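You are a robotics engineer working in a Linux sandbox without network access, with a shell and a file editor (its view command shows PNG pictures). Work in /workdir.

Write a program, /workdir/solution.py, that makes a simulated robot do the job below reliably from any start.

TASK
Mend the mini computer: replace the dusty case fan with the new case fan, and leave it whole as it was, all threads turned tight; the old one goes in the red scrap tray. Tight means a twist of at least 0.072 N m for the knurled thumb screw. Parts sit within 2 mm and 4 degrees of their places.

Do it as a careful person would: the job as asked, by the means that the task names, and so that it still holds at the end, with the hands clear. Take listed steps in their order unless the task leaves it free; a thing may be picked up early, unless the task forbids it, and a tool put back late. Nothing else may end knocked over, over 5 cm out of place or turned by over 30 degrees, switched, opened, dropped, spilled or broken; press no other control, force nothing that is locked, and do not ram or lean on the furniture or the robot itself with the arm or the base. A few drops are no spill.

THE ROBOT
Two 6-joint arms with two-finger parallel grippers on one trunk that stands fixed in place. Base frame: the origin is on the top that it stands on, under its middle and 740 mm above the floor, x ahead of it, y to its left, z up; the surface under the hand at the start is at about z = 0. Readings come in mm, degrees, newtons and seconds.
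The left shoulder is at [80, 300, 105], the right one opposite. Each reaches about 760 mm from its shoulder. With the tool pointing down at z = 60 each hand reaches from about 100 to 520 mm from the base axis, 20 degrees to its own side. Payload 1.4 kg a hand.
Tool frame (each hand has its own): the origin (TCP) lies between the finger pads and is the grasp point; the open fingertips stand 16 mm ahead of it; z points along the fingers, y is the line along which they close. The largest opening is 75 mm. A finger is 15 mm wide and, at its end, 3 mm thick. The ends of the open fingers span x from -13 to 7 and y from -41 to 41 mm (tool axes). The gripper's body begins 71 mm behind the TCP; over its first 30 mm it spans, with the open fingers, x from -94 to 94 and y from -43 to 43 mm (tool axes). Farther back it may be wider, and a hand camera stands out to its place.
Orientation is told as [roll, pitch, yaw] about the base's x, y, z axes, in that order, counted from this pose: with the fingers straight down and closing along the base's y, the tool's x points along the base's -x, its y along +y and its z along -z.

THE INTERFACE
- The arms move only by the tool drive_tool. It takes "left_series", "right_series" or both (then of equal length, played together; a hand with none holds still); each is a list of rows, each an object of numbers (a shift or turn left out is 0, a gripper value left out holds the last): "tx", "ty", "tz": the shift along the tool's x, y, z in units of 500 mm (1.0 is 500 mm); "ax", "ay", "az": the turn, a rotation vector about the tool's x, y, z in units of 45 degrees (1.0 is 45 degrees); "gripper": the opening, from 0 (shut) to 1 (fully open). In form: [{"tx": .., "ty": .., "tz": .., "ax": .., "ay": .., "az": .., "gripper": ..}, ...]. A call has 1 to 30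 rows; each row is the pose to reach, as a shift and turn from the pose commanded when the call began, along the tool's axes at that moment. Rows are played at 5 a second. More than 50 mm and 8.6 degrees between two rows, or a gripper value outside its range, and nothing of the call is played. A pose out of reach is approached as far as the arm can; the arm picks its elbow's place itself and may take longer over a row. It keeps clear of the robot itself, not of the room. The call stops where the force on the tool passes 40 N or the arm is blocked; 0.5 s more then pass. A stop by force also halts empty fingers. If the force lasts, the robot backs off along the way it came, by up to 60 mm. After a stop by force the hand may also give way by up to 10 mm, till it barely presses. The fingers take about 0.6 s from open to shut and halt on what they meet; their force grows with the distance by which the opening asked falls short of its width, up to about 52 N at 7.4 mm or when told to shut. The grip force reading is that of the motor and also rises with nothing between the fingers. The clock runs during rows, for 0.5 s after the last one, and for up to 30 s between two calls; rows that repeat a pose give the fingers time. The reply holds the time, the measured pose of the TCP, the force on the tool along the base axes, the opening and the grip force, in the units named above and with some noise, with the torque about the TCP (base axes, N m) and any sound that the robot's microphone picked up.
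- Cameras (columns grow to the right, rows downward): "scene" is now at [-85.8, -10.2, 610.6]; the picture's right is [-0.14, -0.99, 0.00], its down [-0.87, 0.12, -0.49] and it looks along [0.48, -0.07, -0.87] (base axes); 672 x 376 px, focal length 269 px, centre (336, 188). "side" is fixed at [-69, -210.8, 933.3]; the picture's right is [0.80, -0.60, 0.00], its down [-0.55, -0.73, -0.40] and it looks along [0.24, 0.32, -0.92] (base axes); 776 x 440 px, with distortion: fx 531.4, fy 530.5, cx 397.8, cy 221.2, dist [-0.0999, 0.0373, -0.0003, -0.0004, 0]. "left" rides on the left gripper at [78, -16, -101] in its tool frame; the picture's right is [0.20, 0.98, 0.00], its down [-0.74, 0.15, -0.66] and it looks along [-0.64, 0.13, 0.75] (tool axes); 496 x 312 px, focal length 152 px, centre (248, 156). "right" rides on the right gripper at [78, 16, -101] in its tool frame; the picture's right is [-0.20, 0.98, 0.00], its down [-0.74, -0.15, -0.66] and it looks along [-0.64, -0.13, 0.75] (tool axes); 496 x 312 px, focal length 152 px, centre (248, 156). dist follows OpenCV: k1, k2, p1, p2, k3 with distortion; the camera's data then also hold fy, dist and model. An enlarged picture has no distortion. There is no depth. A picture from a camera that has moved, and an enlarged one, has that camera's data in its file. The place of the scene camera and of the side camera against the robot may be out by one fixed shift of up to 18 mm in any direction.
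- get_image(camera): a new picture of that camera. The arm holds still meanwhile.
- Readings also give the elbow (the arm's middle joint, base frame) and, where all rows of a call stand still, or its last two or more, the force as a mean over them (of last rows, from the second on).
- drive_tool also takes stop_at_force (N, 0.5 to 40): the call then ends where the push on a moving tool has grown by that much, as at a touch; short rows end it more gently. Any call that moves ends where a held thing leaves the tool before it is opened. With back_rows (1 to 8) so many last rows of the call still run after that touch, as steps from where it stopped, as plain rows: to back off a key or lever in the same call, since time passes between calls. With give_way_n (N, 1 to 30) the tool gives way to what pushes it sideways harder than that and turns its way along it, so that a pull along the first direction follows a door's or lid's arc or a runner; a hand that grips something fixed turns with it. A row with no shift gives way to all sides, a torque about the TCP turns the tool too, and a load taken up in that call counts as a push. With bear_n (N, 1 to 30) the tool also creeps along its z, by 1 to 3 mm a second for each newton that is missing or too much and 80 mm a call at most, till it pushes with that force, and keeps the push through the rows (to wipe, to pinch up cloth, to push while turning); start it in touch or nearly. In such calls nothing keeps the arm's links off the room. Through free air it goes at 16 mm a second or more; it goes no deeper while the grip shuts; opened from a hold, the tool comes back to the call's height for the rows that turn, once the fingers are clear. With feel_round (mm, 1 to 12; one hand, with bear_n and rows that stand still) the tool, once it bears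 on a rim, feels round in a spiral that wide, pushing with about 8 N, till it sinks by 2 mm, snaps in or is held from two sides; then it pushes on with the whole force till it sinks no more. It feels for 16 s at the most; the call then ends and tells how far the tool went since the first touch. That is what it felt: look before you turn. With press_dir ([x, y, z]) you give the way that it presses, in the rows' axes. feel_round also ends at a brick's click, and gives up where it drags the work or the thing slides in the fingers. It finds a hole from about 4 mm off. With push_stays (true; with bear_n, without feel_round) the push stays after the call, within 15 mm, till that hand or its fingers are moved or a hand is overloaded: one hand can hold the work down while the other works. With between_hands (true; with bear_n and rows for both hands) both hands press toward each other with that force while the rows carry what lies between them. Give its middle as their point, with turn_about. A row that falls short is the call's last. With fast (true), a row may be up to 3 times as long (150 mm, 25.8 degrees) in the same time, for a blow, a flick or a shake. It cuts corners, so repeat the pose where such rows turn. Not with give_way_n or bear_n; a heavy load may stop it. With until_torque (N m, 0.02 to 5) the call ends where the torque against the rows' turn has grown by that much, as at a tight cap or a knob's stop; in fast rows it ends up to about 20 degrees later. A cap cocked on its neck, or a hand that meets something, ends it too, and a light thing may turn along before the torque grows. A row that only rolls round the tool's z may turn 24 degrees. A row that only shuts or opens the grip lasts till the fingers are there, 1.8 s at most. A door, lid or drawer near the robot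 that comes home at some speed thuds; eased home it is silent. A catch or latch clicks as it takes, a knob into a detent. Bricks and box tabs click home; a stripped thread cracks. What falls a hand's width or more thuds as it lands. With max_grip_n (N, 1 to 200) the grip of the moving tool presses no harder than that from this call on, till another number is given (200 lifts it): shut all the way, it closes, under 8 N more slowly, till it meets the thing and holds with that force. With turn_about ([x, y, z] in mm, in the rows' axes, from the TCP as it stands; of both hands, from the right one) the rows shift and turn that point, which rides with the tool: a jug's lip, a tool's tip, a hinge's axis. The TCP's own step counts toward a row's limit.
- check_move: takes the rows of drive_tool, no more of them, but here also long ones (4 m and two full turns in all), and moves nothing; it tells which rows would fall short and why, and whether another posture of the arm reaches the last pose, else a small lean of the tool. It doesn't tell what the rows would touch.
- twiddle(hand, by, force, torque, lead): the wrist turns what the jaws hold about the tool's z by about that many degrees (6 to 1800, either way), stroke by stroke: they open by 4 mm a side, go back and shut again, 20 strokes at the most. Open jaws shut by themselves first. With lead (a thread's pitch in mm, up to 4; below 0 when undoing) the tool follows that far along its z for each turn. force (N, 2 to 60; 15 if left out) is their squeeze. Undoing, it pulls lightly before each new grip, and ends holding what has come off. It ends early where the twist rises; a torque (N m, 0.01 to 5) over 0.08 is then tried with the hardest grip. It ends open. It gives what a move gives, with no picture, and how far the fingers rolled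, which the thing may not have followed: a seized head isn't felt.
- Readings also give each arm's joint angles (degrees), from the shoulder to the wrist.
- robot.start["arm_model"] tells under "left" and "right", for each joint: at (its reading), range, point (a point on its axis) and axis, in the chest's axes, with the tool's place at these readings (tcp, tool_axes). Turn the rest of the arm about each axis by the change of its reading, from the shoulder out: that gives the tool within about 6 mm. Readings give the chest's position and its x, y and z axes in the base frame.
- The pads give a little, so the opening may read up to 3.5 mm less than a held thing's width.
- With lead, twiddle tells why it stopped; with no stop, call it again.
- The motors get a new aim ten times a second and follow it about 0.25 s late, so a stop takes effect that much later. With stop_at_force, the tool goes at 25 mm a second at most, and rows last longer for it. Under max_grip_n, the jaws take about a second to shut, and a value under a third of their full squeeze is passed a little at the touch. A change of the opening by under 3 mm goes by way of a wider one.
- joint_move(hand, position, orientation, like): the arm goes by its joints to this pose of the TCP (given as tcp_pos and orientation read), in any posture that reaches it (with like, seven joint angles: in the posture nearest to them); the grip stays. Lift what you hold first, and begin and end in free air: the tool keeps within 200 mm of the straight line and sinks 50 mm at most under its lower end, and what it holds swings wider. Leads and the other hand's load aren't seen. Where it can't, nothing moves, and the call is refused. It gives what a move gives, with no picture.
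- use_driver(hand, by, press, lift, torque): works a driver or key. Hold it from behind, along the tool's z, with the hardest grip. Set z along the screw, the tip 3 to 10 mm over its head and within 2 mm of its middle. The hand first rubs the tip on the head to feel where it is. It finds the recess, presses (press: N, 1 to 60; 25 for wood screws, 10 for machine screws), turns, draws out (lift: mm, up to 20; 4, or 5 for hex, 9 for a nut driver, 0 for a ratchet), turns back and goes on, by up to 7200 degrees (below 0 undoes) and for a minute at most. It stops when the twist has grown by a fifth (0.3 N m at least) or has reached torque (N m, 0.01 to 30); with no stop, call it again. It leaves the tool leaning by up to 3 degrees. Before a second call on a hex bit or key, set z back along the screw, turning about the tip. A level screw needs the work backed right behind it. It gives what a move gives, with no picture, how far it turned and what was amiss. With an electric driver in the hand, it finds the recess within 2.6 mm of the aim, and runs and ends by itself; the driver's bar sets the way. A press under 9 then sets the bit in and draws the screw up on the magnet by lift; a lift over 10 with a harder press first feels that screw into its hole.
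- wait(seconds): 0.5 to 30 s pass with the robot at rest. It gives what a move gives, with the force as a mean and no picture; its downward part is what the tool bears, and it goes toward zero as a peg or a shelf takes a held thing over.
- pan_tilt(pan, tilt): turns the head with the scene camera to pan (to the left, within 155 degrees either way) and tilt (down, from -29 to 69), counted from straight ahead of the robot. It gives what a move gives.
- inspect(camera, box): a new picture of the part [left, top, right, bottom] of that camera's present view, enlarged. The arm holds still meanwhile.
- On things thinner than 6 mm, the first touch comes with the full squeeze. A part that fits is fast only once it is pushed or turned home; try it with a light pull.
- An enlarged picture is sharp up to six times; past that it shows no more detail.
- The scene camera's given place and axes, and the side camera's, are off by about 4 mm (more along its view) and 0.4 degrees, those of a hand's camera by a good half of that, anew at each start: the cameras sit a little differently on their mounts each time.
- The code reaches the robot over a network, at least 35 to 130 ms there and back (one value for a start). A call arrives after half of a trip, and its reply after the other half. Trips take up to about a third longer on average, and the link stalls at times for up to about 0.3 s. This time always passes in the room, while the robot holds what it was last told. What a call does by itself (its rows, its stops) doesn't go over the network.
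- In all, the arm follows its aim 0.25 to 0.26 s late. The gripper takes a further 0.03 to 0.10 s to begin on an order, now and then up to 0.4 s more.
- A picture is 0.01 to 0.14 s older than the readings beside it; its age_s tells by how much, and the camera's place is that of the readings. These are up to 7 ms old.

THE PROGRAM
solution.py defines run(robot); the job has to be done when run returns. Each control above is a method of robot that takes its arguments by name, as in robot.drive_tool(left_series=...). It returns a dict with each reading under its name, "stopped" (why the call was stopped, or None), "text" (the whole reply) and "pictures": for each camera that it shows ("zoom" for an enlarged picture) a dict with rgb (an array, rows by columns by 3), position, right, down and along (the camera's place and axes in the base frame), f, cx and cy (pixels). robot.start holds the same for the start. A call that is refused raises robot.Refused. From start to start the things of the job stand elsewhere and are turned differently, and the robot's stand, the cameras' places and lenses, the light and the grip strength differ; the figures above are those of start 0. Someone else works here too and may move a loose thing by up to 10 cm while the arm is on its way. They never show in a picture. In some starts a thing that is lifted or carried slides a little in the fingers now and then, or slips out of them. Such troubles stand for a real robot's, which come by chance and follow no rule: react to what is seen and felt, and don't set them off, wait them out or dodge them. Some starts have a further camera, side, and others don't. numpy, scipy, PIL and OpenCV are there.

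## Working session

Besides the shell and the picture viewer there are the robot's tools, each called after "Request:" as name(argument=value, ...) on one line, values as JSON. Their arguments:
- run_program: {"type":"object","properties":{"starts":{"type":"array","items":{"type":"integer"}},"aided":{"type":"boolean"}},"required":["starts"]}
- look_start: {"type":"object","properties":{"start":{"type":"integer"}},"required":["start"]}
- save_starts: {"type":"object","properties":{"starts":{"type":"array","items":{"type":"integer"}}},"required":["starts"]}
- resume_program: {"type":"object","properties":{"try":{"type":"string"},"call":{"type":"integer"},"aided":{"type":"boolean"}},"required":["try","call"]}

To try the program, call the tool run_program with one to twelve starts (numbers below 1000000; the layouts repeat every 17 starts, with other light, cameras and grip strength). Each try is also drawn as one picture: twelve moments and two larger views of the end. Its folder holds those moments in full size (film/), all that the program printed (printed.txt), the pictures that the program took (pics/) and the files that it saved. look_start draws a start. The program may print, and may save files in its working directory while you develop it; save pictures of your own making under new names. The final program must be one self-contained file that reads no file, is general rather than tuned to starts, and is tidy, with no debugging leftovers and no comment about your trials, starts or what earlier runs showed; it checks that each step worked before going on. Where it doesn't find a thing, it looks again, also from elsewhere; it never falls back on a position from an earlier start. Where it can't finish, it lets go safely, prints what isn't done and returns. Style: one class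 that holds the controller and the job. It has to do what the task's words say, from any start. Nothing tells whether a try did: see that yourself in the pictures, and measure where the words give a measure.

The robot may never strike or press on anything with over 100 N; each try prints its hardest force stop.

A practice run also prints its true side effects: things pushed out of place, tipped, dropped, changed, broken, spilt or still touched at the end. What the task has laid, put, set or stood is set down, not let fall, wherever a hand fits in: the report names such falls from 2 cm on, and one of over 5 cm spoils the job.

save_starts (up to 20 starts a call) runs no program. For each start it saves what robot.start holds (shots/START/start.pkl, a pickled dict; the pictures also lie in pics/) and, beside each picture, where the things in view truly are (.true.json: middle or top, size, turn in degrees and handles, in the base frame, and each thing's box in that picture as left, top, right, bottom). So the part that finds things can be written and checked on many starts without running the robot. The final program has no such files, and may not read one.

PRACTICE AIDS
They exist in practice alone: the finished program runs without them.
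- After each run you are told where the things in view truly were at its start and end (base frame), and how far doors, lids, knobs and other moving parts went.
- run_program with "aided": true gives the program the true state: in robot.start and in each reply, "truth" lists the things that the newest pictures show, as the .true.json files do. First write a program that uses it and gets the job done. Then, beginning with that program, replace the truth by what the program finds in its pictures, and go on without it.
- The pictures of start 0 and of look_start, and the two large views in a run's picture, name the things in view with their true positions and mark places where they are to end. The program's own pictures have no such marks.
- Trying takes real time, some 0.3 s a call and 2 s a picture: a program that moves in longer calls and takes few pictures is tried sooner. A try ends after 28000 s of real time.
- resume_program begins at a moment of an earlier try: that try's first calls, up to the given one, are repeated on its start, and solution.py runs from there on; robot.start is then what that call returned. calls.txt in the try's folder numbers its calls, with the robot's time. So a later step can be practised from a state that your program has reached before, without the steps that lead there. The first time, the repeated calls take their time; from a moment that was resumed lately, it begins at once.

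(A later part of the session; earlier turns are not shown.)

```bash
cd /workdir; ./L 018 0 80; ./L 018 | grep -E 'TRUTH|rise|RAISED' | tail -17
```

```text
 0 0 STEP 0 find the things
 0 0 WAKE left 
 1 2 . l 7 [398.3,295.3,171.2] F [5.3,0.9,3.1] Tz -0.09 o 74.9 !! left joints allow a turn about the tool's z of: [120.0,-120.0]
 1 2 glide miss [-1.2 0. -1.1 0.1 0.2 -0.1]
 2 3 . l 2 [397.7,295.2,171.3] F [6.3,-0.3,2.7] Tz -0.06 o 74.9 !! left joints allow a turn about the tool's z of: [120.0,-120.0]
 3 7 . l 15 [261.3,301.6,164.5] F [3.1,0.2,2.1] Tz 0.05 o 74.9 !! left joints allow a turn about the tool's z of: [120.0,-120.0]
 3 7 glide miss [1.6 0.9 -0.7 -0.3 -0.3 -0.1]
 4 9 . l 8 [246.3,231.1,166.1] F [2.9,-0.6,1.1] Tz -0.06 o 74.9 !! left joints allow a turn about the tool's z of: [110.0,-110.0]
 6 14 . l 22 [126.6,488.8,165.7] F [-1.1,-4.2,-2.8] Tz 0.03 o 74.9 !! left joints allow a turn about the tool's z of: [120.0,-120.0]
 6 14 mount [75.67 -14.05 -101.9]
 6 14 WAKE right 
 7 16 . r 7 [399.2,-296.5,171.8] F [6.7,-1.0,3.3] Tz 0.06 o 74.9 !! right joints allow a turn about the tool's z of: [120.0,-120.0]
 7 16 glide miss [-0.2 0.1 -0.5 -0.1 0.1 0.1]
 8 17 . r 2 [399.2,-296.5,171.8] F [6.5,-0.9,2.6] Tz 0.05 o 74.9 !! right joints allow a turn about the tool's z of: [120.0,-120.0]
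 9 21 . r 15 [261.7,-301.8,166.0] F [3.4,0.6,2.8] Tz -0.09 o 74.9 !! right joints allow a turn about the tool's z of: [110.0,-110.0]
 9 21 glide miss [2. -0.9 0.8 -0.1 0.2 0.1]
 10 23 . r 8 [245.8,-230.1,165.0] F [1.1,-0.7,0.8] Tz 0.07 o 74.9 !! right joints allow a turn about the tool's z of: [120.0,-130.0]
 12 28 . r 18 [201.0,-159.0,164.7] F [0.0,-1.7,-0.5] Tz 0.0 o 74.9 !! right joints allow a turn about the tool's z of: [160.0,-80.0]
 14 31 . r 10 [203.2,-158.9,165.5] F [1.3,2.7,2.8] Tz -0.03 o 74.9 !! right joints allow a turn about the tool's z of: [190.0,-50.0]
 16 38 . r 30 [260.7,-288.7,164.9] F [4.1,1.2,0.8] Tz 0.02 o 74.9 !! right joints allow a turn about the tool's z of: [90.0,-150.0]
 17 40 . r 7 [259.1,-301.6,164.8] F [2.9,-0.1,1.1] Tz 0.07 o 74.9 !! right joints allow a turn about the tool's z of: [80.0,-160.0]
 19 43 . r 9 [213.0,-428.3,163.2] F [0.1,-0.1,1.2] Tz -0.06 o 74.9 !! right joints allow a turn about the tool's z of: [130.0,-120.0]
 21 47 . r 19 [126.0,-486.9,165.5] F [0.2,2.3,-2.3] Tz 0.07 o 74.9 !! right joints allow a turn about the tool's z of: [80.0,-160.0]
 23 51 . r 12 [130.9,-488.4,165.2] F [-1.8,4.0,-3.0] Tz -0.04 o 74.9 !! right joints allow a turn about the tool's z of: [120.0,-120.0]
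 23 51 mount [78.21 17.79 -102.76]
 23 51 SURVEY 
 23 51 SEARCH lid [52.00] 
 24 51 fit 24 scene lid r300 share 0.62 hits 141/504 (298.7,-550.3,53.4 y179.2 t1.6) d [58.7 -270.3 1.4 2.1 1.5 179.2] 1.6s
 24 51 fit 24 scene lid r300 share 0.93 hits 198/504 (275.7,31.8,57.5 y0.2 t4.0) d [35.7 -248.2 5.5 3.2 -2.4 0.2] 1.6s
 25 51 fit 25 scene lid r10 share 0.91 hits 280/504 (273.3,32.0,59.1 y0.0 t0.4) d [-2.4 0.2 1.6 -3.5 2.6 -0.1] 0.2s
 26 51 fit 26 scene thumb screw r9 share 0.70 hits 25/36 (213.6,-27.4,57.7 y0.0 t0.2) d [-0.8 -0.3 0.2 0.1 -0.3 0.] 0.0s
 26 51 fit 26 scene thumb screw r9 share 0.20 hits 7/36 (335.2,-29.4,57.2 y90.0 t0.4) d [2.8 -2.4 0. -0. 0. -0.] 0.0s
 26 51 fit 26 scene thumb screw r9 share 0.32 hits 12/36 (343.2,80.6,56.7 y-180.0 t0.3) d [10.9 -10.4 0.1 0.1 -0. 0.] 0.0s
 26 51 fit 26 scene thumb screw r9 share 0.06 hits 2/36 (203.1,94.7,56.8 y-90.0 t0.4) d [-11.1 3.7 -0.1 -0. -0.1 0.] 0.0s
 27 51 fit 27 scene lid r6 share 0.91 hits 280/504 (273.3,32.0,59.1 y0.0 t0.4) d [-0. -0. 0. 0. 0. 0.] 0.1s
 27 51 learn [-0. -0. -7.69 0.18 -0.09 -0.] [274.13 33.76 0.05]
 27 51 SEARCH scrap tray [0] 
 28 51 fit 28 scene scrap tray r300 share 0.99 hits 117/236 (249.6,-168.6,1.3 y-0.6 t3.2) d [9.6 111.4 1.3 -1.3 2.9 -0.7] 0.7s
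 28 51 fit 28 scene scrap tray r300 share 0.49 hits 57/236 (390.3,546.5,0.8 y-91.9 t2.7) d [150.3 266.5 0.8 -1.6 -2.5 -91.9] 0.6s
 29 51 fit 29 scene scrap tray r10 share 0.99 hits 117/236 (245.7,-165.0,6.6 y-0.2 t1.3) d [-3.9 3.5 5.4 0.7 -1.8 0.4] 0.1s
 29 51 SEARCH new fan [0] 
 30 51 fit 30 scene new fan r300 share 0.60 hits 96/272 (501.8,-18.0,-0.4 y-27.1 t3.8) d [261.8 262. -0.4 2.9 2.6 -27.] 0.7s
 30 51 fit 30 scene new fan r300 share 0.80 hits 130/272 (215.2,191.6,2.3 y-4.4 t1.0) d [-24.8 -88.4 2.3 -0.6 -0.8 -4.4] 0.7s
 31 51 fit 31 scene new fan r10 share 0.99 hits 176/272 (217.8,193.3,-2.6 y-3.6 t0.2) d [2.6 1.8 -4.9 0.6 0.9 0.8] 0.2s
 31 51 CALIBRATE left 
 32 65 . l 30 [246.6,61.0,132.8] F [-3.4,5.3,-3.3] Tz -0.08 o 74.9 !! left joints allow a turn about the tool's z of: [120.0,-120.0]
 33 65 fit 33 left lid r30 share 0.91 hits 235/504 (263.4,27.5,56.5 y0.9 t1.8) d [-10.7 -6.3 4.4 -1.5 0.8 0.8] 0.1s
 33 65 learn [-0.14 0.54 0.27 -0.14 1.69 -0.93] [269.02 33.44 0.08]
 34 70 . l 20 [234.8,29.6,118.0] F [0.1,0.5,-0.9] Tz 0.05 o 74.9 !! left joints allow a turn about the tool's z of: [50.0,-200.0]
 35 70 fit 35 left lid r12 share 0.97 hits 261/504 (267.9,31.5,53.1 y-0.0 t0.4) d [-1.1 -1.9 1. -0.3 0.2 -0.1] 0.1s
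 35 70 learn [0.28 -0.15 1.28 -0.3 1.77 -0.34] [264.51 34.61 0.18]
 36 77 . l 30 [280.3,59.5,120.0] F [2.9,-3.2,1.7] Tz -0.03 o 74.9 !! left joints allow a turn about the tool's z of: [180.0,-60.0]
 37 79 . l 7 [284.9,61.3,121.3] F [1.5,-1.6,-0.1] Tz -0.06 o 74.9 !! left joints allow a turn about the tool's z of: [200.0,-40.0]
 38 79 fit 38 left lid r12 share 0.92 hits 234/504 (264.0,34.9,50.0 y0.3 t0.3) d [-0.1 0.7 -2.5 0.4 -0.1 0.1] 0.1s
 38 79 learn [0.32 -0.13 1.07 -0.22 1.54 -0.32] [263.79 33.58 0.19]
 39 84 . l 20 [209.8,106.8,153.3] F [3.4,-4.0,1.9] Tz 0.0 o 74.9 !! left joints allow a turn about the tool's z of: [120.0,-120.0]
 40 84 fit 40 left lid r12 share 0.96 hits 237/504 (264.9,33.2,51.4 y0.2 t0.4) d [1.1 -0.4 0.3 -0.3 0.1 -0.] 0.1s
 40 84 learn [0.27 -0.04 0.93 -0.15 1.59 -0.38] [264.73 33.54 0.19]
 41 91 . l 29 [132.7,490.2,167.4] F [-2.2,-4.0,-3.0] Tz 0.07 o 74.9 !! left joints allow a turn about the tool's z of: [120.0,-120.0]
 41 91 CALIBRATE right 
 42 98 . r 30 [232.7,-16.9,129.7] F [-3.7,-6.1,-3.2] Tz 0.0 o 74.9 !! right joints allow a turn about the tool's z of: [120.0,-120.0]
 43 99 . r 3 [232.2,-17.5,129.9] F [-3.5,-5.9,-2.6] Tz 0.0 o 74.9 !! right joints allow a turn about the tool's z of: [120.0,-120.0]
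 44 99 fit 44 right lid r30 share 0.99 hits 259/504 (272.0,24.1,54.5 y0.3 t1.9) d [6.6 -9.1 2.9 -1.6 -1. 0.1] 0.1s
 44 99 learn [0.61 0.06 0.42 -1.42 -1.54 0.51] [265.98 34.46 0.36]
 45 104 . r 20 [274.4,-30.4,116.2] F [-1.8,-2.4,-2.9] Tz 0.03 o 74.9 !! right joints allow a turn about the tool's z of: [40.0,-200.0]
 46 104 fit 46 right lid r12 share 0.95 hits 241/504 (265.1,34.0,51.2 y0.4 t1.0) d [-1. -0.5 -0.9 -0.3 0.7 0.1] 0.1s
 46 104 learn [0.7 -0.19 0.68 -1.87 -1.47 0.71] [266.06 35.34 0.33]
 47 111 . r 30 [225.8,2.4,118.6] F [2.5,5.5,2.2] Tz -0.03 o 74.9 !! right joints allow a turn about the tool's z of: [180.0,-60.0]
 48 113 . r 7 [221.1,6.3,119.0] F [3.9,6.0,1.9] Tz -0.04 o 74.9 !! right joints allow a turn about the tool's z of: [200.0,-40.0]
 49 113 fit 49 right lid r12 share 0.99 hits 269/504 (264.7,35.2,53.9 y0.4 t0.7) d [-1.2 0. 2.3 0.9 -0.6 0.] 0.1s
 49 113 learn [0.48 -0.15 0.77 -1.76 -1.6 0.48] [265.76 33.99 0.33]
 50 118 . r 20 [207.1,-80.5,153.8] F [2.2,6.0,1.7] Tz 0.06 o 74.9 !! right joints allow a turn about the tool's z of: [120.0,-120.0]
 51 118 fit 51 right lid r12 share 0.99 hits 221/504 (266.9,33.0,51.4 y0.5 t0.4) d [1.7 -0.9 -1.6 -0.6 0.3 0.1] 0.1s
 51 118 learn [0.45 -0.09 0.66 -1.79 -1.62 0.33] [266.48 34.23 0.47]
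 52 125 . r 30 [121.2,-483.9,164.9] F [-1.5,3.0,-2.0] Tz 0.05 o 74.9 !! right joints allow a turn about the tool's z of: [80.0,-80.0]
 53 126 . r 1 [121.3,-483.9,164.9] F [-1.2,2.4,-1.5] Tz 0.0 o 74.9 !! right joints allow a turn about the tool's z of: [80.0,-80.0]
 53 126 STEP 1 undo the thumb screw
 53 126 UNDO_SCREW 
 53 126 SURVEY 
 54 126 fit 54 scene lid r12 share 0.92 hits 282/504 (266.5,34.2,52.1 y0.4 t0.2) d [-0.7 0.6 0.3 -0.2 -0.2 -0.2] 0.1s
 54 126 learn [-7.53 -2.13 -7.8 0.23 -0.1 0.34] [266.52 34.2 0.44]
 55 126 fit 55 scene scrap tray r12 share 0.99 hits 117/236 (239.3,-164.8,6.3 y0.1 t1.2) d [-6.4 0.3 -0.3 -0. -0. 0.3] 0.1s
 56 126 screw_rise -> -1.44
 56 126 TRUTH new case fan [208,189,5] y86 t0; computer lid [265,30,63] y-90 t0; thumb screw [206,-29,63] y-90 t0
 56 126 STROKE right 0.00 -90 90 
 57 128 . r 2 [121.5,-483.9,165.2] F [-0.3,-0.4,-1.6] Tz 0.02 o 30.4 !! right joints allow a turn about the tool's z of: [80.0,-80.0]
 58 133 . r 24 [209.2,-33.4,106.7] F [-1.9,-3.8,-1.2] Tz 0.04 o 30.4 !! right joints allow a turn about the tool's z of: [30.0,-210.0]
 59 133 fit 59 right lid r6 share 0.99 hits 255/504 (266.2,33.0,51.0 y0.4 t0.7) d [-0.3 -1.2 -1. -0. 0.6 -0.] 0.1s
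 59 133 learn [0.52 -0.09 0.58 -1.85 -1.55 0.4] [266.61 34.45 0.44]
 60 135 . r 4 [210.2,-33.9,98.6] F [-0.3,0.9,2.7] Tz -0.05 o 30.4 !! right joints allow a turn about the tool's z of: [30.0,-210.0]
 60 135 glide miss [-1.5 0.3 0.6 -0.2 -0. 0.2]
 61 138 . r 14 {'stop_at_force': 8} [209.7,-33.9,82.2] F [-0.1,1.8,1.1] Tz -0.01 o 30.4 !! right joints allow a turn about the tool's z of: [30.0,-210.0]
 61 138 feel -> False
 61 138 feel miss [-2. 0.2 -0.8 -0.2 0.3 0.1]
 62 138 fit 62 right lid r6 share 0.99 hits 242/504 (266.4,33.7,51.8 y0.4 t0.5) d [-0.1 -0. 0.3 -0. -0.1 0.] 0.1s
 62 138 learn [0.57 -0.11 0.58 -1.91 -1.49 0.44] [266.64 34.47 0.44]
 63 140 . r 4 [211.6,-33.3,83.7] F [-1.5,1.7,-3.1] Tz -0.01 o 30.4 !! right joints allow a turn about the tool's z of: [30.0,-210.0]
 63 140 glide miss [-0.5 1. -0. 0.1 0.2 0.2]
 64 142 . r 4 [210.8,-35.1,84.1] F [3.8,4.9,1.3] Tz 0.08 o 30.4 !! right joints allow a turn about the tool's z of: [30.0,-210.0]
 64 142 glide miss [-0.7 -1. 0.3 0. -0.2 0.1]
 65 143 . r 2 {'max_grip_n': 30} [211.9,-34.3,84.2] F [-2.6,-1.6,0.0] Tz -0.03 o 15.4 !! right joints allow a turn about the tool's z of: [30.0,-210.0]
 66 149 . r 26 [210.8,-32.4,87.1] F [1.2,2.7,4.0] Tz -0.07 o 15.4 !! right joints allow a turn about the tool's z of: [210.0,-30.0]
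 67 151 . r 2 [211.2,-32.7,87.2] F [0.7,0.4,0.1] Tz -0.01 o 27.6 !! right joints allow a turn about the tool's z of: [210.0,-30.0]
 67 151 stroke -> [None,-0.07]
 67 151 TRUTH new case fan [208,189,5] y86 t0; computer lid [265,30,63] y-90 t0; thumb screw [206,-29,63] y90 t0; ini computer [265,30,29] y-90 t0; d scrap tray [240,-170,15] y-90 t0
 67 151 STROKE right 0.35 -90 90 
 67 151 RAISED stroke Refused('row 1 steps farther than a row can; nothing moved')
 67 151 TRUTH new case fan [208,189,5] y86 t0; computer lid [265,30,63] y-90 t0; thumb screw [206,-29,63] y90 t0; ini computer [265,30,29] y-90 t0; d scrap tray [240,-170,15] y-90 t0
 67 151 BACK_OFF 
 68 152 . r 2 [211.2,-32.7,87.2] F [-0.2,0.4,0.2] Tz -0.03 o 35.3 !! right joints allow a turn about the tool's z of: [210.0,-30.0]
 69 154 . r 5 [212.3,-33.6,110.8] F [-0.1,-1.6,-3.4] Tz 0.06 o 35.3 !! right joints allow a turn about the tool's z of: [210.0,-30.0]
 69 154 glide miss [0.3 -0.1 1.1 -0. 0. -0.2]
 69 154 UNDO_SCREW 
 69 154 SURVEY 
 70 161 . r 30 [225.9,-403.5,149.3] F [-3.4,1.8,-2.2] Tz 0.02 o 35.3 !! right joints allow a turn about the tool's z of: [150.0,-100.0]
 71 165 . r 17 [116.6,-485.0,166.2] F [-0.3,3.4,-1.7] Tz 0.05 o 35.3 !! right joints allow a turn about the tool's z of: [80.0,-80.0]
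 72 165 fit 72 scene lid r12 share 0.92 hits 282/504 (266.5,34.4,52.0 y0.5 t0.1) d [0. 0.4 0. -0. -0.3 0.] 0.1s
 72 165 learn [-7.63 -2.13 -7.97 0.26 -0.12 0.35] [266.57 34.4 0.46]
 73 165 fit 73 scene scrap tray r12 share 0.99 hits 116/236 (239.4,-164.4,6.3 y0.1 t1.3) d [0.1 0.4 -0. 0.1 0.1 0.] 0.1s
 74 165 screw_rise -> -1.03
 74 165 TRUTH new case fan [208,189,5] y86 t0; computer lid [265,30,63] y-90 t0; thumb screw [206,-29,63] y90 t0
 74 165 STROKE right 0.00 -90 90 
 75 167 . r 2 [117.3,-484.8,166.2] F [0.4,-2.4,1.5] Tz 0.05 o 30.4 !! right joints allow a turn about the tool's z of: [80.0,-80.0]
 76 172 . r 25 [206.9,-32.0,106.1] F [-2.4,-4.3,-1.8] Tz 0.07 o 30.4 !! right joints allow a turn about the tool's z of: [30.0,-210.0]
 77 172 fit 77 right lid r6 share 0.99 hits 257/504 (266.8,33.6,51.7 y0.5 t0.5) d [0.3 -0.8 -0.3 -0.1 0.4 0.1] 0.0s
 77 172 learn [0.59 -0.17 0.63 -1.99 -1.47 0.45] [266.81 34.06 0.5]
 78 174 . r 4 [214.5,-35.4,97.3] F [-1.6,1.0,2.1] Tz -0.05 o 30.4 !! right joints allow a turn about the tool's z of: [30.0,-210.0]
 78 174 glide miss [2.2 -0.5 -0.8 -0.1 -0.6 -0.3]
 79 177 . r 13 {'stop_at_force': 8} [212.4,-33.6,83.8] F [-0.6,-0.5,2.5] Tz -0.07 o 30.4 !! right joints allow a turn about the tool's z of: [30.0,-210.0]
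 79 177 feel -> False
 79 177 feel miss [1.4 0.3 0.6 -0.1 -0.1 -0.]
 80 177 fit 80 right lid r6 share 0.98 hits 244/504 (267.0,34.1,52.0 y0.5 t0.4) d [0. 0.4 0.1 0.2 0. -0.] 0.1s
 80 177 learn [0.61 -0.2 0.68 -2.04 -1.42 0.47] [266.91 34.09 0.51]
 109 241 screw_rise -> -0.41
 109 241 TRUTH new case fan [208,189,5] y86 t0; computer lid [265,30,63] y-90 t0; thumb screw [206,-29,64] y90 t0
 120 266 TRUTH new case fan [208,189,5] y86 t0; computer lid [265,30,63] y-90 t0; thumb screw [206,-29,64] y-89 t0; ini computer [265,30,29] y-90 t0; d scrap tray [240,-170,15] y-90 t0
 120 266 RAISED stroke Refused('row 1 steps farther than a row can; nothing moved')
 120 266 TRUTH new case fan [208,189,5] y86 t0; computer lid [265,30,63] y-90 t0; thumb screw [206,-29,64] y-89 t0; ini computer [265,30,29] y-90 t0; d scrap tray [240,-170,15] y-90 t0
 127 280 screw_rise -> 0.13
 127 280 TRUTH new case fan [208,189,5] y86 t0; computer lid [265,30,63] y-90 t0; thumb screw [206,-29,64] y-89 t0
 138 304 TRUTH new case fan [208,189,5] y86 t0; computer lid [265,30,63] y-90 t0; thumb screw [206,-29,65] y91 t0; ini computer [265,30,29] y-90 t0; d scrap tray [240,-170,15] y-90 t0
 145 323 TRUTH new case fan [208,189,5] y86 t0; computer lid [265,30,63] y-90 t0; thumb screw [206,-29,65] y-89 t0; ini computer [265,30,29] y-90 t0; d scrap tray [240,-170,15] y-90 t0
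 145 323 RAISED stroke Refused('row 1 steps farther than a row can; nothing moved')
 145 323 TRUTH new case fan [208,189,5] y86 t0; computer lid [265,30,63] y-90 t0; thumb screw [206,-29,65] y-89 t0; ini computer [265,30,29] y-90 t0; d scrap tray [240,-170,15] y-90 t0
 152 337 screw_rise -> -0.90
 152 337 TRUTH new case fan [208,189,5] y86 t0; computer lid [265,30,63] y-90 t0; thumb screw [206,-29,65] y-89 t0
 163 362 TRUTH new case fan [208,189,5] y86 t0; computer lid [265,30,63] y-90 t0; thumb screw [206,-29,65] y91 t0; ini computer [265,30,29] y-90 t0; d scrap tray [240,-170,15] y-90 t0
 163 362 RAISED stroke Refused('row 1 steps farther than a row can; nothing moved')
 163 362 TRUTH new case fan [208,189,5] y86 t0; computer lid [265,30,63] y-90 t0; thumb screw [206,-29,65] y91 t0; ini computer [265,30,29] y-90 t0; d scrap tray [240,-170,15] y-90 t0
 165 365 TRUTH new case fan [208,189,5] y86 t0; computer lid [265,30,63] y-90 t0; thumb screw [206,-29,65] y91 t0; ini computer [265,30,29] y-90 t0; d scrap tray [240,-170,15] y-90 t0
```

```bash
cd /workdir && wc -l src/*.py && cat src/a_geom.py src/b_models.py
```

```text
  123 src/a_geom.py
  114 src/b_models.py
  145 src/c_vis.py
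  101 src/d_arm.py
  564 src/e_job.py
 1047 total
"""Replace the case fan of the mini computer.

The thumb screw is undone and rides in its hole while the lid is set aside. The drive bridge and the
air duct follow, the dusty fan goes to the scrap tray, and everything is built up again over the new fan.
The arm's readings are only a first guess: every grasp and every fit is steered by matching edge models
of the things to the hand camera's pictures. Lengths are in mm, angles in degrees, poses are 4 x 4 matrices.
"""
from types import SimpleNamespace

import cv2
import numpy as np
from numpy.linalg import inv, norm


# ---------------------------------------------------------------- poses

def rotation(vector):
    return cv2.Rodrigues(np.radians(np.asarray(vector, float)))[0]


def frame(position=(0, 0, 0), yaw=0.0, axes=None):
    pose = np.eye(4)
    pose[:3, :3] = rotation((0, 0, yaw)) if axes is None else axes
    pose[:3, 3] = position
    return pose


def squared(axes):
    """The rotation matrix nearest to rounded axes."""
    u, _, vt = np.linalg.svd(np.asarray(axes, float))
    return u @ vt


def apply(pose, points):
    return np.asarray(points, float) @ pose[:3, :3].T + pose[:3, 3]


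def moved(pose, step, pivot=None):
    """The pose shifted by step[:3] and turned by the rotation vector step[3:] about the pivot (base axes)."""
    pivot = pose[:3, 3] if pivot is None else pivot
    turn = rotation(step[3:])
    return frame(pivot + step[:3] - turn @ pivot, axes=turn) @ pose


def gap(pose, goal):
    """The step that moved() needs to bring the pose to the goal."""
    turn = cv2.Rodrigues(goal[:3, :3] @ pose[:3, :3].T)[0].ravel()
    return np.r_[goal[:3, 3] - pose[:3, 3], np.degrees(turn)]


def raised(pose, height):
    return frame((0, 0, height)) @ pose


def at_height(pose, z):
    return raised(pose, z - pose[2, 3])


def yaw_of(pose):
    """Heading of a thing, or of a hand, from its y axis."""
    return np.degrees(np.arctan2(-pose[0, 1], pose[1, 1]))


def tilt_of(pose):
    return np.degrees(np.arccos(min(1.0, abs(pose[2, 2]))))


def levelled(pose, z):
    return frame((pose[0, 3], pose[1, 3], z), yaw_of(pose))


def wrapped(angle, period=360.0):
    return (angle + period / 2) % period - period / 2


DOWN = frame(axes=np.diag([-1.0, 1.0, -1.0]))


def hand_pose(position, yaw):
    return frame(position, yaw) @ DOWN


# ---------------------------------------------------------------- edge models
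# An edge point is a row of 12 numbers: its place, the direction along the edge (seen from above, the
# face lies to the left), the colour weights that are higher on the face than beside it, and a direction
# from which the camera has to look for the edge to show (zeros: from anywhere).

def edge(start, end, tint, facing=(0, 0, 0), step=2.0):
    start, end = np.array(start, float), np.array(end, float)
    length = norm(end - start)
    count = max(2, int(length / step))
    places = start + np.outer((np.arange(count) + 0.5) / count, end - start)
    return np.c_[places, np.tile(np.r_[(end - start) / length, np.divide(tint, norm(tint)), facing], (count, 1))]


def outline(x0, x1, y0, y1, z, tint, side=0, trim=1.5, step=2.0):
    """A level rectangle; side 1 keeps the edges on the camera's side only, side -1 the others."""
    corners = np.array([(x0, y0, z), (x1, y0, z), (x1, y1, z), (x0, y1, z)], float)
    edges = []
    for start, end in zip(corners, np.roll(corners, -1, axis=0)):
        along = (end - start) / norm(end - start)
        outward = np.array([along[1], -along[0], 0])
        edges.append(edge(start + trim * along, end - trim * along, tint, side * outward, step))
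    return np.vstack(edges)


def slab(x0, x1, y0, y1, z0, z1, tint, step=2.0):
    """The silhouette of a flat box."""
    return np.vstack([outline(x0, x1, y0, y1, z1, tint, -1, step=step),
                      outline(x0, x1, y0, y1, z0, tint, 1, step=step)])


def circle(x, y, z, radius, tint, count):
    angles = (np.arange(count) + 0.5) * 2 * np.pi / count
    cos, sin = np.cos(angles), np.sin(angles)
    return np.c_[x + radius * cos, y + radius * sin, np.full(count, z), -sin, cos,
                 np.tile(np.r_[0, np.divide(tint, norm(tint)), 0, 0, 0], (count, 1))]


def corners_of(x0, x1, y0, y1, z0, z1):
    return np.array([(x, y, z) for x in (x0, x1) for y in (y0, y1) for z in (z0, z1)], float)


# ---------------------------------------------------------------- the things
# Each thing has its origin in the middle of its underside. The case's x points away from its ports.

BRIGHT, DARK = (1, 1, 1), (-1, -1, -1)
SCREW_AT = (-59.0, -59.0)      # the thumb screw's axis in the case and in the lid
THREAD, PITCH = 4.1, 0.7       # how far it rises till it is free, and how far in one turn


def thing(name, size, symmetry, looks, details=(), seat=None, entry=0, width=0, grip_z=0, grip_yaws=()):
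    """`looks` are its edges against different grounds, `details` sharpen a fit that is nearly right.

    `seat` is its place in the case, and pins or a lip guide it over the last `entry` mm down to there.
    """
    return SimpleNamespace(name=name, size=np.array(size, float), symmetry=symmetry, details=list(details),
                           looks=[np.vstack(look) for look in looks], seat=seat and frame(seat), entry=entry,
                           width=width, grips=[hand_pose((0, 0, grip_z), yaw) for yaw in grip_yaws], pose=None)


def make_case():
    edges = [outline(-75, 75, -75, 75, 58, (1, 0, 1), trim=8, step=3),
             outline(-72.65, 72.65, -72.65, 72.65, 58, (-1, 0, -1), trim=6, step=3),
             circle(*SCREW_AT, 58, 5.1, BRIGHT, 24)]
    return thing("computer", (150, 150, 58), 360, [edges], [circle(*SCREW_AT, 58, 1.66, DARK, 12)], seat=(0, 0, 0))


def make_lid():
    dots = [circle(5.27 * (i - 3.5), 5.27 * (j - 3.5), 20.4, 1.6, DARK, 4)
            for i in range(8) for j in range(8) if {i, j} & {0, 7}]
    return thing("lid", (150, 150, 8), 360, [[slab(-75, 75, -75, 75, 6, 8, (-0.3, -1, -0.3), step=3)]], dots,
                 seat=(0, 0, 52), entry=8, width=48, grip_z=28, grip_yaws=(0, 90, 180, 270))


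def make_screw():
    return thing("thumb screw", (16.5, 16.5, 26), 0, [[circle(0, 0, 26, 7.8, BRIGHT, 36)]], seat=(*SCREW_AT, 50),
                 entry=8, width=16, grip_z=32, grip_yaws=range(0, 360, 30))


def make_bridge():
    edges = [outline(-19.1, 19.1, -64.1, 64.1, 3.4, (-0.5, 0, 1), step=3),
             slab(-11.7, 11.7, -39.5, 39.5, 3.4, 13.4, (0, 0, -1), step=3)]
    holes = [circle(0, y, 3.4, 2.3, (0.3, 0, -1), 10) for y in (-56, 56)]
    return thing("drive bridge", (38, 128, 13.5), 180, [edges], holes,
                 seat=(-12, 0, 42.5), entry=8, width=24, grip_z=22.5, grip_yaws=(90, 270))


def make_duct():
    arrow = [(11.6, -4.8), (31.5, -4.8), (31.5, -12.6), (48.1, 0), (31.5, 12.6), (31.5, 4.8), (11.6, 4.8)]
    edges = [outline(-57.2, 57.2, -27, 27, 10, (1, 0, 0), step=3), circle(-30.2, 0, 10, 17.7, (-1, 0, 0), 40)]
    edges += [edge((*a, 10), (*b, 10), (0, 0.5, 1), step=3) for a, b in zip(arrow, arrow[1:] + arrow[:1])]
    holes = [circle(-30.2 + d, -d, 10, 2.0, (-1, 0, 0), 10) for d in (-20, 20)]
    return thing("air duct", (115, 54, 10), 360, [edges], holes,
                 seat=(8.2, 12, 30), entry=8, width=54, grip_z=19.5, grip_yaws=(0, 180))


def make_fan(name, looks):
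    holes = [circle(x, y, 10, 1.8, DARK, 8) for x in (-20, 20) for y in (-20, 20)]
    return thing(name, (50, 50, 10), 90, looks, holes,
                 seat=(-22, 12, 20), entry=18, width=50, grip_z=19.5, grip_yaws=(0, 90, 180, 270))


def make_old_fan():
    wheel = [circle(0, 0, 10, 23, DARK, 40), circle(0, 0, 9.2, 10.45, BRIGHT, 24)]
    return make_fan("dusty fan", [wheel + [outline(-25, 25, -25, 25, 10, (1, 1, 0))],
                                  wheel + [slab(-25, 25, -25, 25, 0, 10, (-1, -0.3, -0.7))]])


def make_new_fan():
    hub = [circle(0, 0, 9.9, 8, (-1, -0.3, 0.3), 32), circle(0, 0, 9.2, 10.45, BRIGHT, 24)]
    return make_fan("new fan", [hub + [slab(-25, 25, -25, 25, 0, 10, DARK)],
                                hub + [outline(-25, 25, -25, 25, 10, (1, -0.5, 1))]])


def make_tray():
    edges = [outline(-49, 49, -59, 59, z, (1, -0.6, 0), side, trim=9, step=3) for z, side in ((29.4, -1), (1, 1))]
    return thing("scrap tray", (100, 120, 30), 180, [edges])


def finger_edges(opening):
    """The outline of the open fingers as the hand's camera sees it, in the tool frame."""
    inner = [(-29.3, 0, -15.8), (-17.9, 0, 0.64), (-5.46, 0, 14.2), (5.5, 0, 14.2)]
    tip = [(5.56, 1.2, 14.2), (5.56, 2.2, 14.2)]
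    outer = [(5.23, 3.3, 11.7), (5.16, 7.71, -12.32), (5.34, 16.43, -33.8)]
    edges = []
    for side in (1, -1):
        for line, step in ((inner, 1.5), (tip, 0.25), (outer, 1.5)):
            line = ((np.array(line) + (0, opening / 2, 0)) * (1, side, 1))[::-side]
            edges += [edge(a, b, DARK, step=step) for a, b in zip(line, line[1:])]
    return np.vstack(edges)


def finger_hulls(opening):
    """Convex bodies that cover the fingers and the gripper, in the tool frame."""
    sections = [(15, -6, 3.5), (-12, -27, 8), (-70, -67, 33)]
    hulls = [corners_of(-94, 30, -70, 70, -100, -71)]
    for side in (1, -1):
        rings = [[(x, side * (opening / 2 + y), z) for x in (back, 6) for y in (0, thick)] for z, back, thick in sections]
        hulls += [np.array(a + b) for a, b in zip(rings, rings[1:])]
    return hulls


def hull_of(item, pose, margin=0.0):
    x, y = item.size[:2] / 2 + margin
    return apply(pose, corners_of(-x, x, -y, y, 0, item.size[2]))


def alike(item, pose):
    """The poses that cannot be told from this one."""
    return [pose @ frame(yaw=yaw) for yaw in range(0, 360, item.symmetry or 30)]


def nearest(poses, other):
    return min(poses, key=lambda pose: norm(gap(pose, other)))
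```

```bash
cd /workdir && cat src/c_vis.py src/d_arm.py
```

```text
# ---------------------------------------------------------------- pictures

def make_view(picture, pose=None):
    """A picture with its camera; `hidden` marks the pixels where something stands in the way."""
    if pose is None:
        pose = frame(picture["position"], axes=squared(np.c_[picture["right"], picture["down"], picture["along"]]))
    rgb = np.asarray(picture["rgb"])
    smooth = cv2.GaussianBlur(16 * np.sqrt(rgb.astype(np.float32) + 8), (0, 0), 0.9)
    return SimpleNamespace(rgb=rgb, smooth=smooth, pose=pose, f=picture["f"],
                           centre=np.array([picture["cx"], picture["cy"]]) - 0.5,
                           hidden=np.zeros(rgb.shape[:2], np.uint8))


def project(view, points):
    local = (np.asarray(points, float) - view.pose[:3, 3]) @ view.pose[:3, :3]
    return view.centre + view.f * local[..., :2] / np.maximum(local[..., 2:], 1.0)


def on_level(view, pixels, z):
    """Where the rays through these pixels meet the level z."""
    flat = (np.asarray(pixels, float) - view.centre) / view.f
    rays = np.concatenate([flat, np.ones(flat.shape[:-1] + (1,))], axis=-1) @ view.pose[:3, :3].T
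    return view.pose[:3, 3] + rays * (z - view.pose[2, 3]) / np.minimum(rays[..., 2:], -1e-3)


def behind(view, hulls, margin=2):
    """The same view with these convex bodies (lists of corners) marked as standing in the way."""
    hidden = view.hidden.copy()
    for hull in hulls:
        polygon = cv2.convexHull(np.clip(project(view, hull), -9000, 9000).round().astype(np.int32))
        cv2.fillConvexPoly(hidden, polygon, 1)
        cv2.polylines(hidden, [polygon], True, 1, 2 * margin)
    return SimpleNamespace(**{**vars(view), "hidden": hidden})


def in_sight(view, pixels):
    rows, columns = view.hidden.shape
    u, v = np.rint(pixels[..., 0]).astype(int), np.rint(pixels[..., 1]).astype(int)
    inside = (u > 2) & (u < columns - 3) & (v > 2) & (v < rows - 3)
    return inside & (view.hidden[np.clip(v, 0, rows - 1), np.clip(u, 0, columns - 1)] == 0)


def facing(view, pose, edges):
    eye = apply(inv(pose), view.pose[:3, 3])
    return edges[((eye - edges[:, :3]) * edges[:, 9:]).sum(axis=1) >= 0]


def in_picture(view, pose, edges):
    """Pixels of the edge points, and the unit steps across the edges toward their faces."""
    pixels = project(view, apply(pose, edges[:, :3]))
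    along = project(view, apply(pose, edges[:, :3] + 0.1 * edges[:, 3:6])) - pixels
    along /= norm(along, axis=1, keepdims=True) + 1e-9
    return pixels, np.c_[along[:, 1], -along[:, 0]]


def match_edges(view, pose, edges, reach):
    """For each edge point in sight, the best step of the right colour within `reach` pixels across it."""
    edges = facing(view, pose, edges)
    pixels, across = in_picture(view, pose, edges)
    seen = in_sight(view, pixels)
    edges, pixels, across = edges[seen], pixels[seen], across[seen]
    if not len(edges):
        return edges[:, :3], pixels, across, np.zeros(0)
    offsets = np.arange(-reach - 2, reach + 3.0)
    profile = 0
    for aside in (-1.5, 0, 1.5):
        at = (pixels + aside * across[:, ::-1] * (1, -1))[:, None] + across[:, None] * offsets[:, None]
        colours = cv2.remap(view.smooth, at.astype(np.float32), None, cv2.INTER_LINEAR,
                            borderMode=cv2.BORDER_REPLICATE)
        profile = profile + np.einsum("ijk,ik->ij", colours, edges[:, 6:9]) / 3
    slope = (profile[:, 2:] - profile[:, :-2]) / 2
    before, here, after = slope[:, :-2], slope[:, 1:-1], slope[:, 2:]
    offsets = offsets[2:-2]
    merit = np.sqrt(np.clip(here, 0, 20)) * (here > before) * (here >= after) * np.exp(-0.7 * (offsets / reach) ** 2)
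    best = np.arange(len(edges)), merit.argmax(axis=1)
    bend = np.minimum(before[best] - 2 * here[best] + after[best], -1e-6)
    found = offsets[best[1]] + np.clip(0.5 * (before[best] - after[best]) / bend, -0.5, 0.5)
    strength = np.clip((here[best] - 0.7) / 2.5, 0, 1) * (merit[best] > 0)
    return edges[:, :3], pixels + across * found[:, None], across, strength


def refine(view, guess, edges, spread, reaches, pose):
    """Fit a model's pose to the picture. `spread` tells how far the guess may be off, per axis."""
    stiffness = 1 / np.square(np.asarray(spread, float))
    for reach in reaches:
        places, pixels, across, strength = match_edges(view, pose, edges, reach)
        for _ in range(3):
            points = apply(pose, places)
            local = (points - view.pose[:3, 3]) @ view.pose[:3, :3]
            depth = np.maximum(local[:, 2:], 1.0)
            pull = view.f / depth * np.c_[across, -(across * local[:, :2] / depth).sum(axis=1)] @ view.pose[:3, :3].T
            slopes = np.c_[pull, np.radians(np.cross(points - pose[:3, 3], pull))]
            misses = ((project(view, points) - pixels) * across).sum(axis=1)
            weights = strength / (1 + (misses / (0.45 * reach)) ** 2) ** 2
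            normal = slopes.T @ (slopes * weights[:, None]) + np.diag(stiffness)
            pose = moved(pose, -np.linalg.solve(normal, slopes.T @ (weights * misses) + stiffness * gap(guess, pose)))
    hits = float((strength * np.exp(-0.5 * misses ** 2)).sum())
    return SimpleNamespace(pose=pose, edges=edges, hits=hits, doubt=inv(normal),
                           share=hits / max(len(misses), 0.2 * len(edges)))


def sweep(view, guess, edges, radius, turns, cell, count):
    """The most promising poses among shifts and turns of the guess within its own plane."""
    edges = edges[::max(1, len(edges) // 110)]
    shifts = int(radius / cell) + 1
    margin = int(norm(edges[:, :2], axis=1).max() / cell) + 3
    x, y = cell * (np.indices((2 * (shifts + margin) + 1,) * 2) - shifts - margin)
    scale = view.f / norm(guess[:3, 3] - view.pose[:3, 3])
    blurred = cv2.GaussianBlur(view.smooth, (0, 0), max(0.3, 0.35 * cell * scale))
    plans = {}
    for z, *tint in np.unique(edges[:, [2, 6, 7, 8]], axis=0):
        pixels = project(view, apply(guess, np.dstack([x, y, np.full(x.shape, z)])))
        plan = cv2.remap(blurred, pixels.astype(np.float32), None, cv2.INTER_LINEAR) @ np.float32(tint)
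        plans[(z, *tint)] = np.where(in_sight(view, pixels), plan, np.float32("nan"))
    size = 2 * shifts + 1
    scores = np.zeros((len(turns), size, size), np.float32)
    for score, turn in zip(scores, turns):
        for row in facing(view, guess @ frame(yaw=turn), edges):
            inward = np.array([-row[4], row[3], 0]) * cell
            (a, b, _), (c, d, _) = np.rint(apply(frame(yaw=turn), row[:3] + [inward, -inward]) / cell).astype(int) + margin
            plan = plans[tuple(row[[2, 6, 7, 8]])]
            score += np.nan_to_num(np.clip(plan[a:a + size, b:b + size] - plan[c:c + size, d:d + size], -8, 25))
    poses = []
    for _ in range(count):
        k, i, j = np.unravel_index(scores.argmax(), scores.shape)
        poses.append(guess @ frame((cell * (i - shifts), cell * (j - shifts), 0), turns[k]))
        scores[max(0, k - 2):k + 3, max(0, i - 2):i + 3, max(0, j - 2):j + 3] = -np.inf
    return poses


def find(view, item, guess, radius, turn, height, tilt):
    """The best fit of a thing about a guess that may be off by this much sideways, in yaw, in height and in tilt."""
    cell = float(np.clip(radius / 8, 1.5, 3.0))
    turn = min(turn, item.symmetry / 2)
    turns = np.linspace(-turn, turn, 2 * int(np.radians(turn) * item.size.max() / (4 * cell)) + 3)
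    spread = (radius, radius, height, tilt, tilt, turn + 0.1)
    wide = int(np.clip((cell + height / 2) * view.f / norm(guess[:3, 3] - view.pose[:3, 3]) + 2, 4, 16))
    fits = [refine(view, guess, edges, spread, (wide, (wide + 3) // 2, 3, 2), start) for edges in item.looks
            for start in [guess] + sweep(view, guess, edges, radius, turns, cell, 2 if radius < 10 else 8)]
    rough = max(fits, key=lambda fit: fit.hits)
    fit = refine(view, guess, np.vstack([rough.edges] + item.details), spread, (3, 2, 2), rough.pose)
    fit.share = max(fit.share, rough.share)
    return fit


# ---------------------------------------------------------------- the arms

JOINTS = [0, 1, 3, 4, 5, 6]    # the readings list one joint that these arms lack
FRICTION = np.array([0.06, 0.2, 0.11, 0.3, 0.44, 0.47])    # how far each motor stays behind its aim
PLAY = np.array([0.14, 0.06, 0.02, 0.06, 0.08, 0.05])      # how far each link stays behind its motor
WRIST = (-44, 0, 0)            # the last joint's axis in the tool frame


def read_pose(readings, side):
    roll, pitch, yaw = readings[side + "_orientation"]
    axes = rotation((0, 0, yaw)) @ rotation((0, pitch, 0)) @ rotation((roll, 0, 0))
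    return frame(readings[side + "_tcp_pos"], axes=axes) @ DOWN


def read_joints(readings, side):
    return np.array(readings[side + "_joint angles"], float)[JOINTS]


def make_arm(start, side):
    model = start["arm_model"][side]
    zero, limits, points, axes = (np.array(model[key], float)[JOINTS] for key in ("at", "range", "point", "axis"))
    chest = frame(start["chest position"], axes=squared(np.transpose(start["chest axes"])))
    return SimpleNamespace(side=side, outward=1 if side == "left" else -1, zero=zero, limits=limits, points=points,
                           axes=axes / norm(axes, axis=1, keepdims=True), chest=chest, base=apply(chest, points[0]),
                           tool=frame(model["tcp"], axes=squared(np.transpose(model["tool_axes"]))),
                           aim=read_pose(start, side), links=read_joints(start, side), lead=np.zeros(6),
                           mount=inv(read_pose(start, side)) @ make_view(start["pictures"][side]).pose,
                           held=None, in_hand=None)


def chain(arm, joints):
    """The tool's pose at these joint angles, and how one degree of each joint shifts and turns it."""
    pose, points, axes = arm.chest, [], []
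    for point, axis, angle in zip(arm.points, arm.axes, joints - arm.zero):
        points.append(apply(pose, point))
        axes.append(pose[:3, :3] @ axis)
        turn = rotation(axis * angle)
        pose = pose @ frame(point - turn @ point, axes=turn)
    pose = pose @ arm.tool
    return pose, np.c_[np.radians(np.cross(axes, pose[:3, 3] - points)), axes].T


def solve(arm, goal, joints):
    """The joint angles, near the given ones, that bring the tool to the goal or as close as can be."""
    for _ in range(25):
        pose, slopes = chain(arm, joints)
        step = gap(pose, goal)
        if abs(step).max() < 0.01:
            break
        change = np.linalg.solve(slopes.T @ slopes + 1e-3 * np.eye(6), slopes.T @ step)
        joints = joints + change / max(1.0, abs(change).max() / 25)
    return joints


def bearing(arm, point):
    """Distance and direction of a point from the arm's base."""
    x, y = point[:2] - arm.base[:2]
    return np.hypot(x, y), np.degrees(np.arctan2(y, x))


def around(arm, reach, direction, z, roll=0.0):
    """A hand pose told from the arm's base."""
    return hand_pose(apply(frame((*arm.base[:2], z), direction), (reach, 0, 0)), direction + roll)


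def strain(arm, pose):
    """Near 0 where the arm works at ease, past 1 toward the ends of its range."""
    reach, direction = bearing(arm, apply(pose, WRIST))
    return ((reach - 315) / 125) ** 6 + (wrapped(yaw_of(pose) - direction) / 100) ** 6 + (direction / 115) ** 6


def straight(start, goal, step=20.0):
    way = gap(start, goal)
    count = int(max(norm(way[:3]) / step, norm(way[3:]) / 6)) + 1
    return [moved(start, way * (k + 1) / count) for k in range(count)]


def across_table(arm, start, goal, step):
    """A straight way that keeps off the arm's own base and turns the hand as the wrist can."""
    (near, first), (far, last) = bearing(arm, start[:3, 3]), bearing(arm, goal[:3, 3])
    rolls = wrapped(yaw_of(start) - first), wrapped(yaw_of(goal) - last)
    poses = [start]
    for share in np.linspace(0, 1, 200):
        point = start[:3, 3] + share * (goal[:3, 3] - start[:3, 3])
        reach, direction = bearing(arm, point)
        pose = around(arm, max(reach, min(near, far, 200)), direction, point[2], np.interp(share, (0, 1), rolls))
        way = gap(poses[-1], pose)
        if norm(way[:3]) > 0.8 * step or norm(way[3:]) > 4.5:
            poses += straight(poses[-1], pose, step)
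    return poses[1:] + straight(poses[-1], goal, step)


def rows_for(start, aims):
    rows, turn = [], np.zeros(3)
    for aim in aims:
        step = gap(np.eye(4), inv(start) @ aim)
        turn = step[3:] * (1 - 360 / norm(step[3:]) if norm(step[3:] - turn) > 180 else 1)
        rows.append(dict(zip(("tx", "ty", "tz", "ax", "ay", "az"), np.r_[step[:3] / 500, turn / 45].tolist())))
    return rows
```

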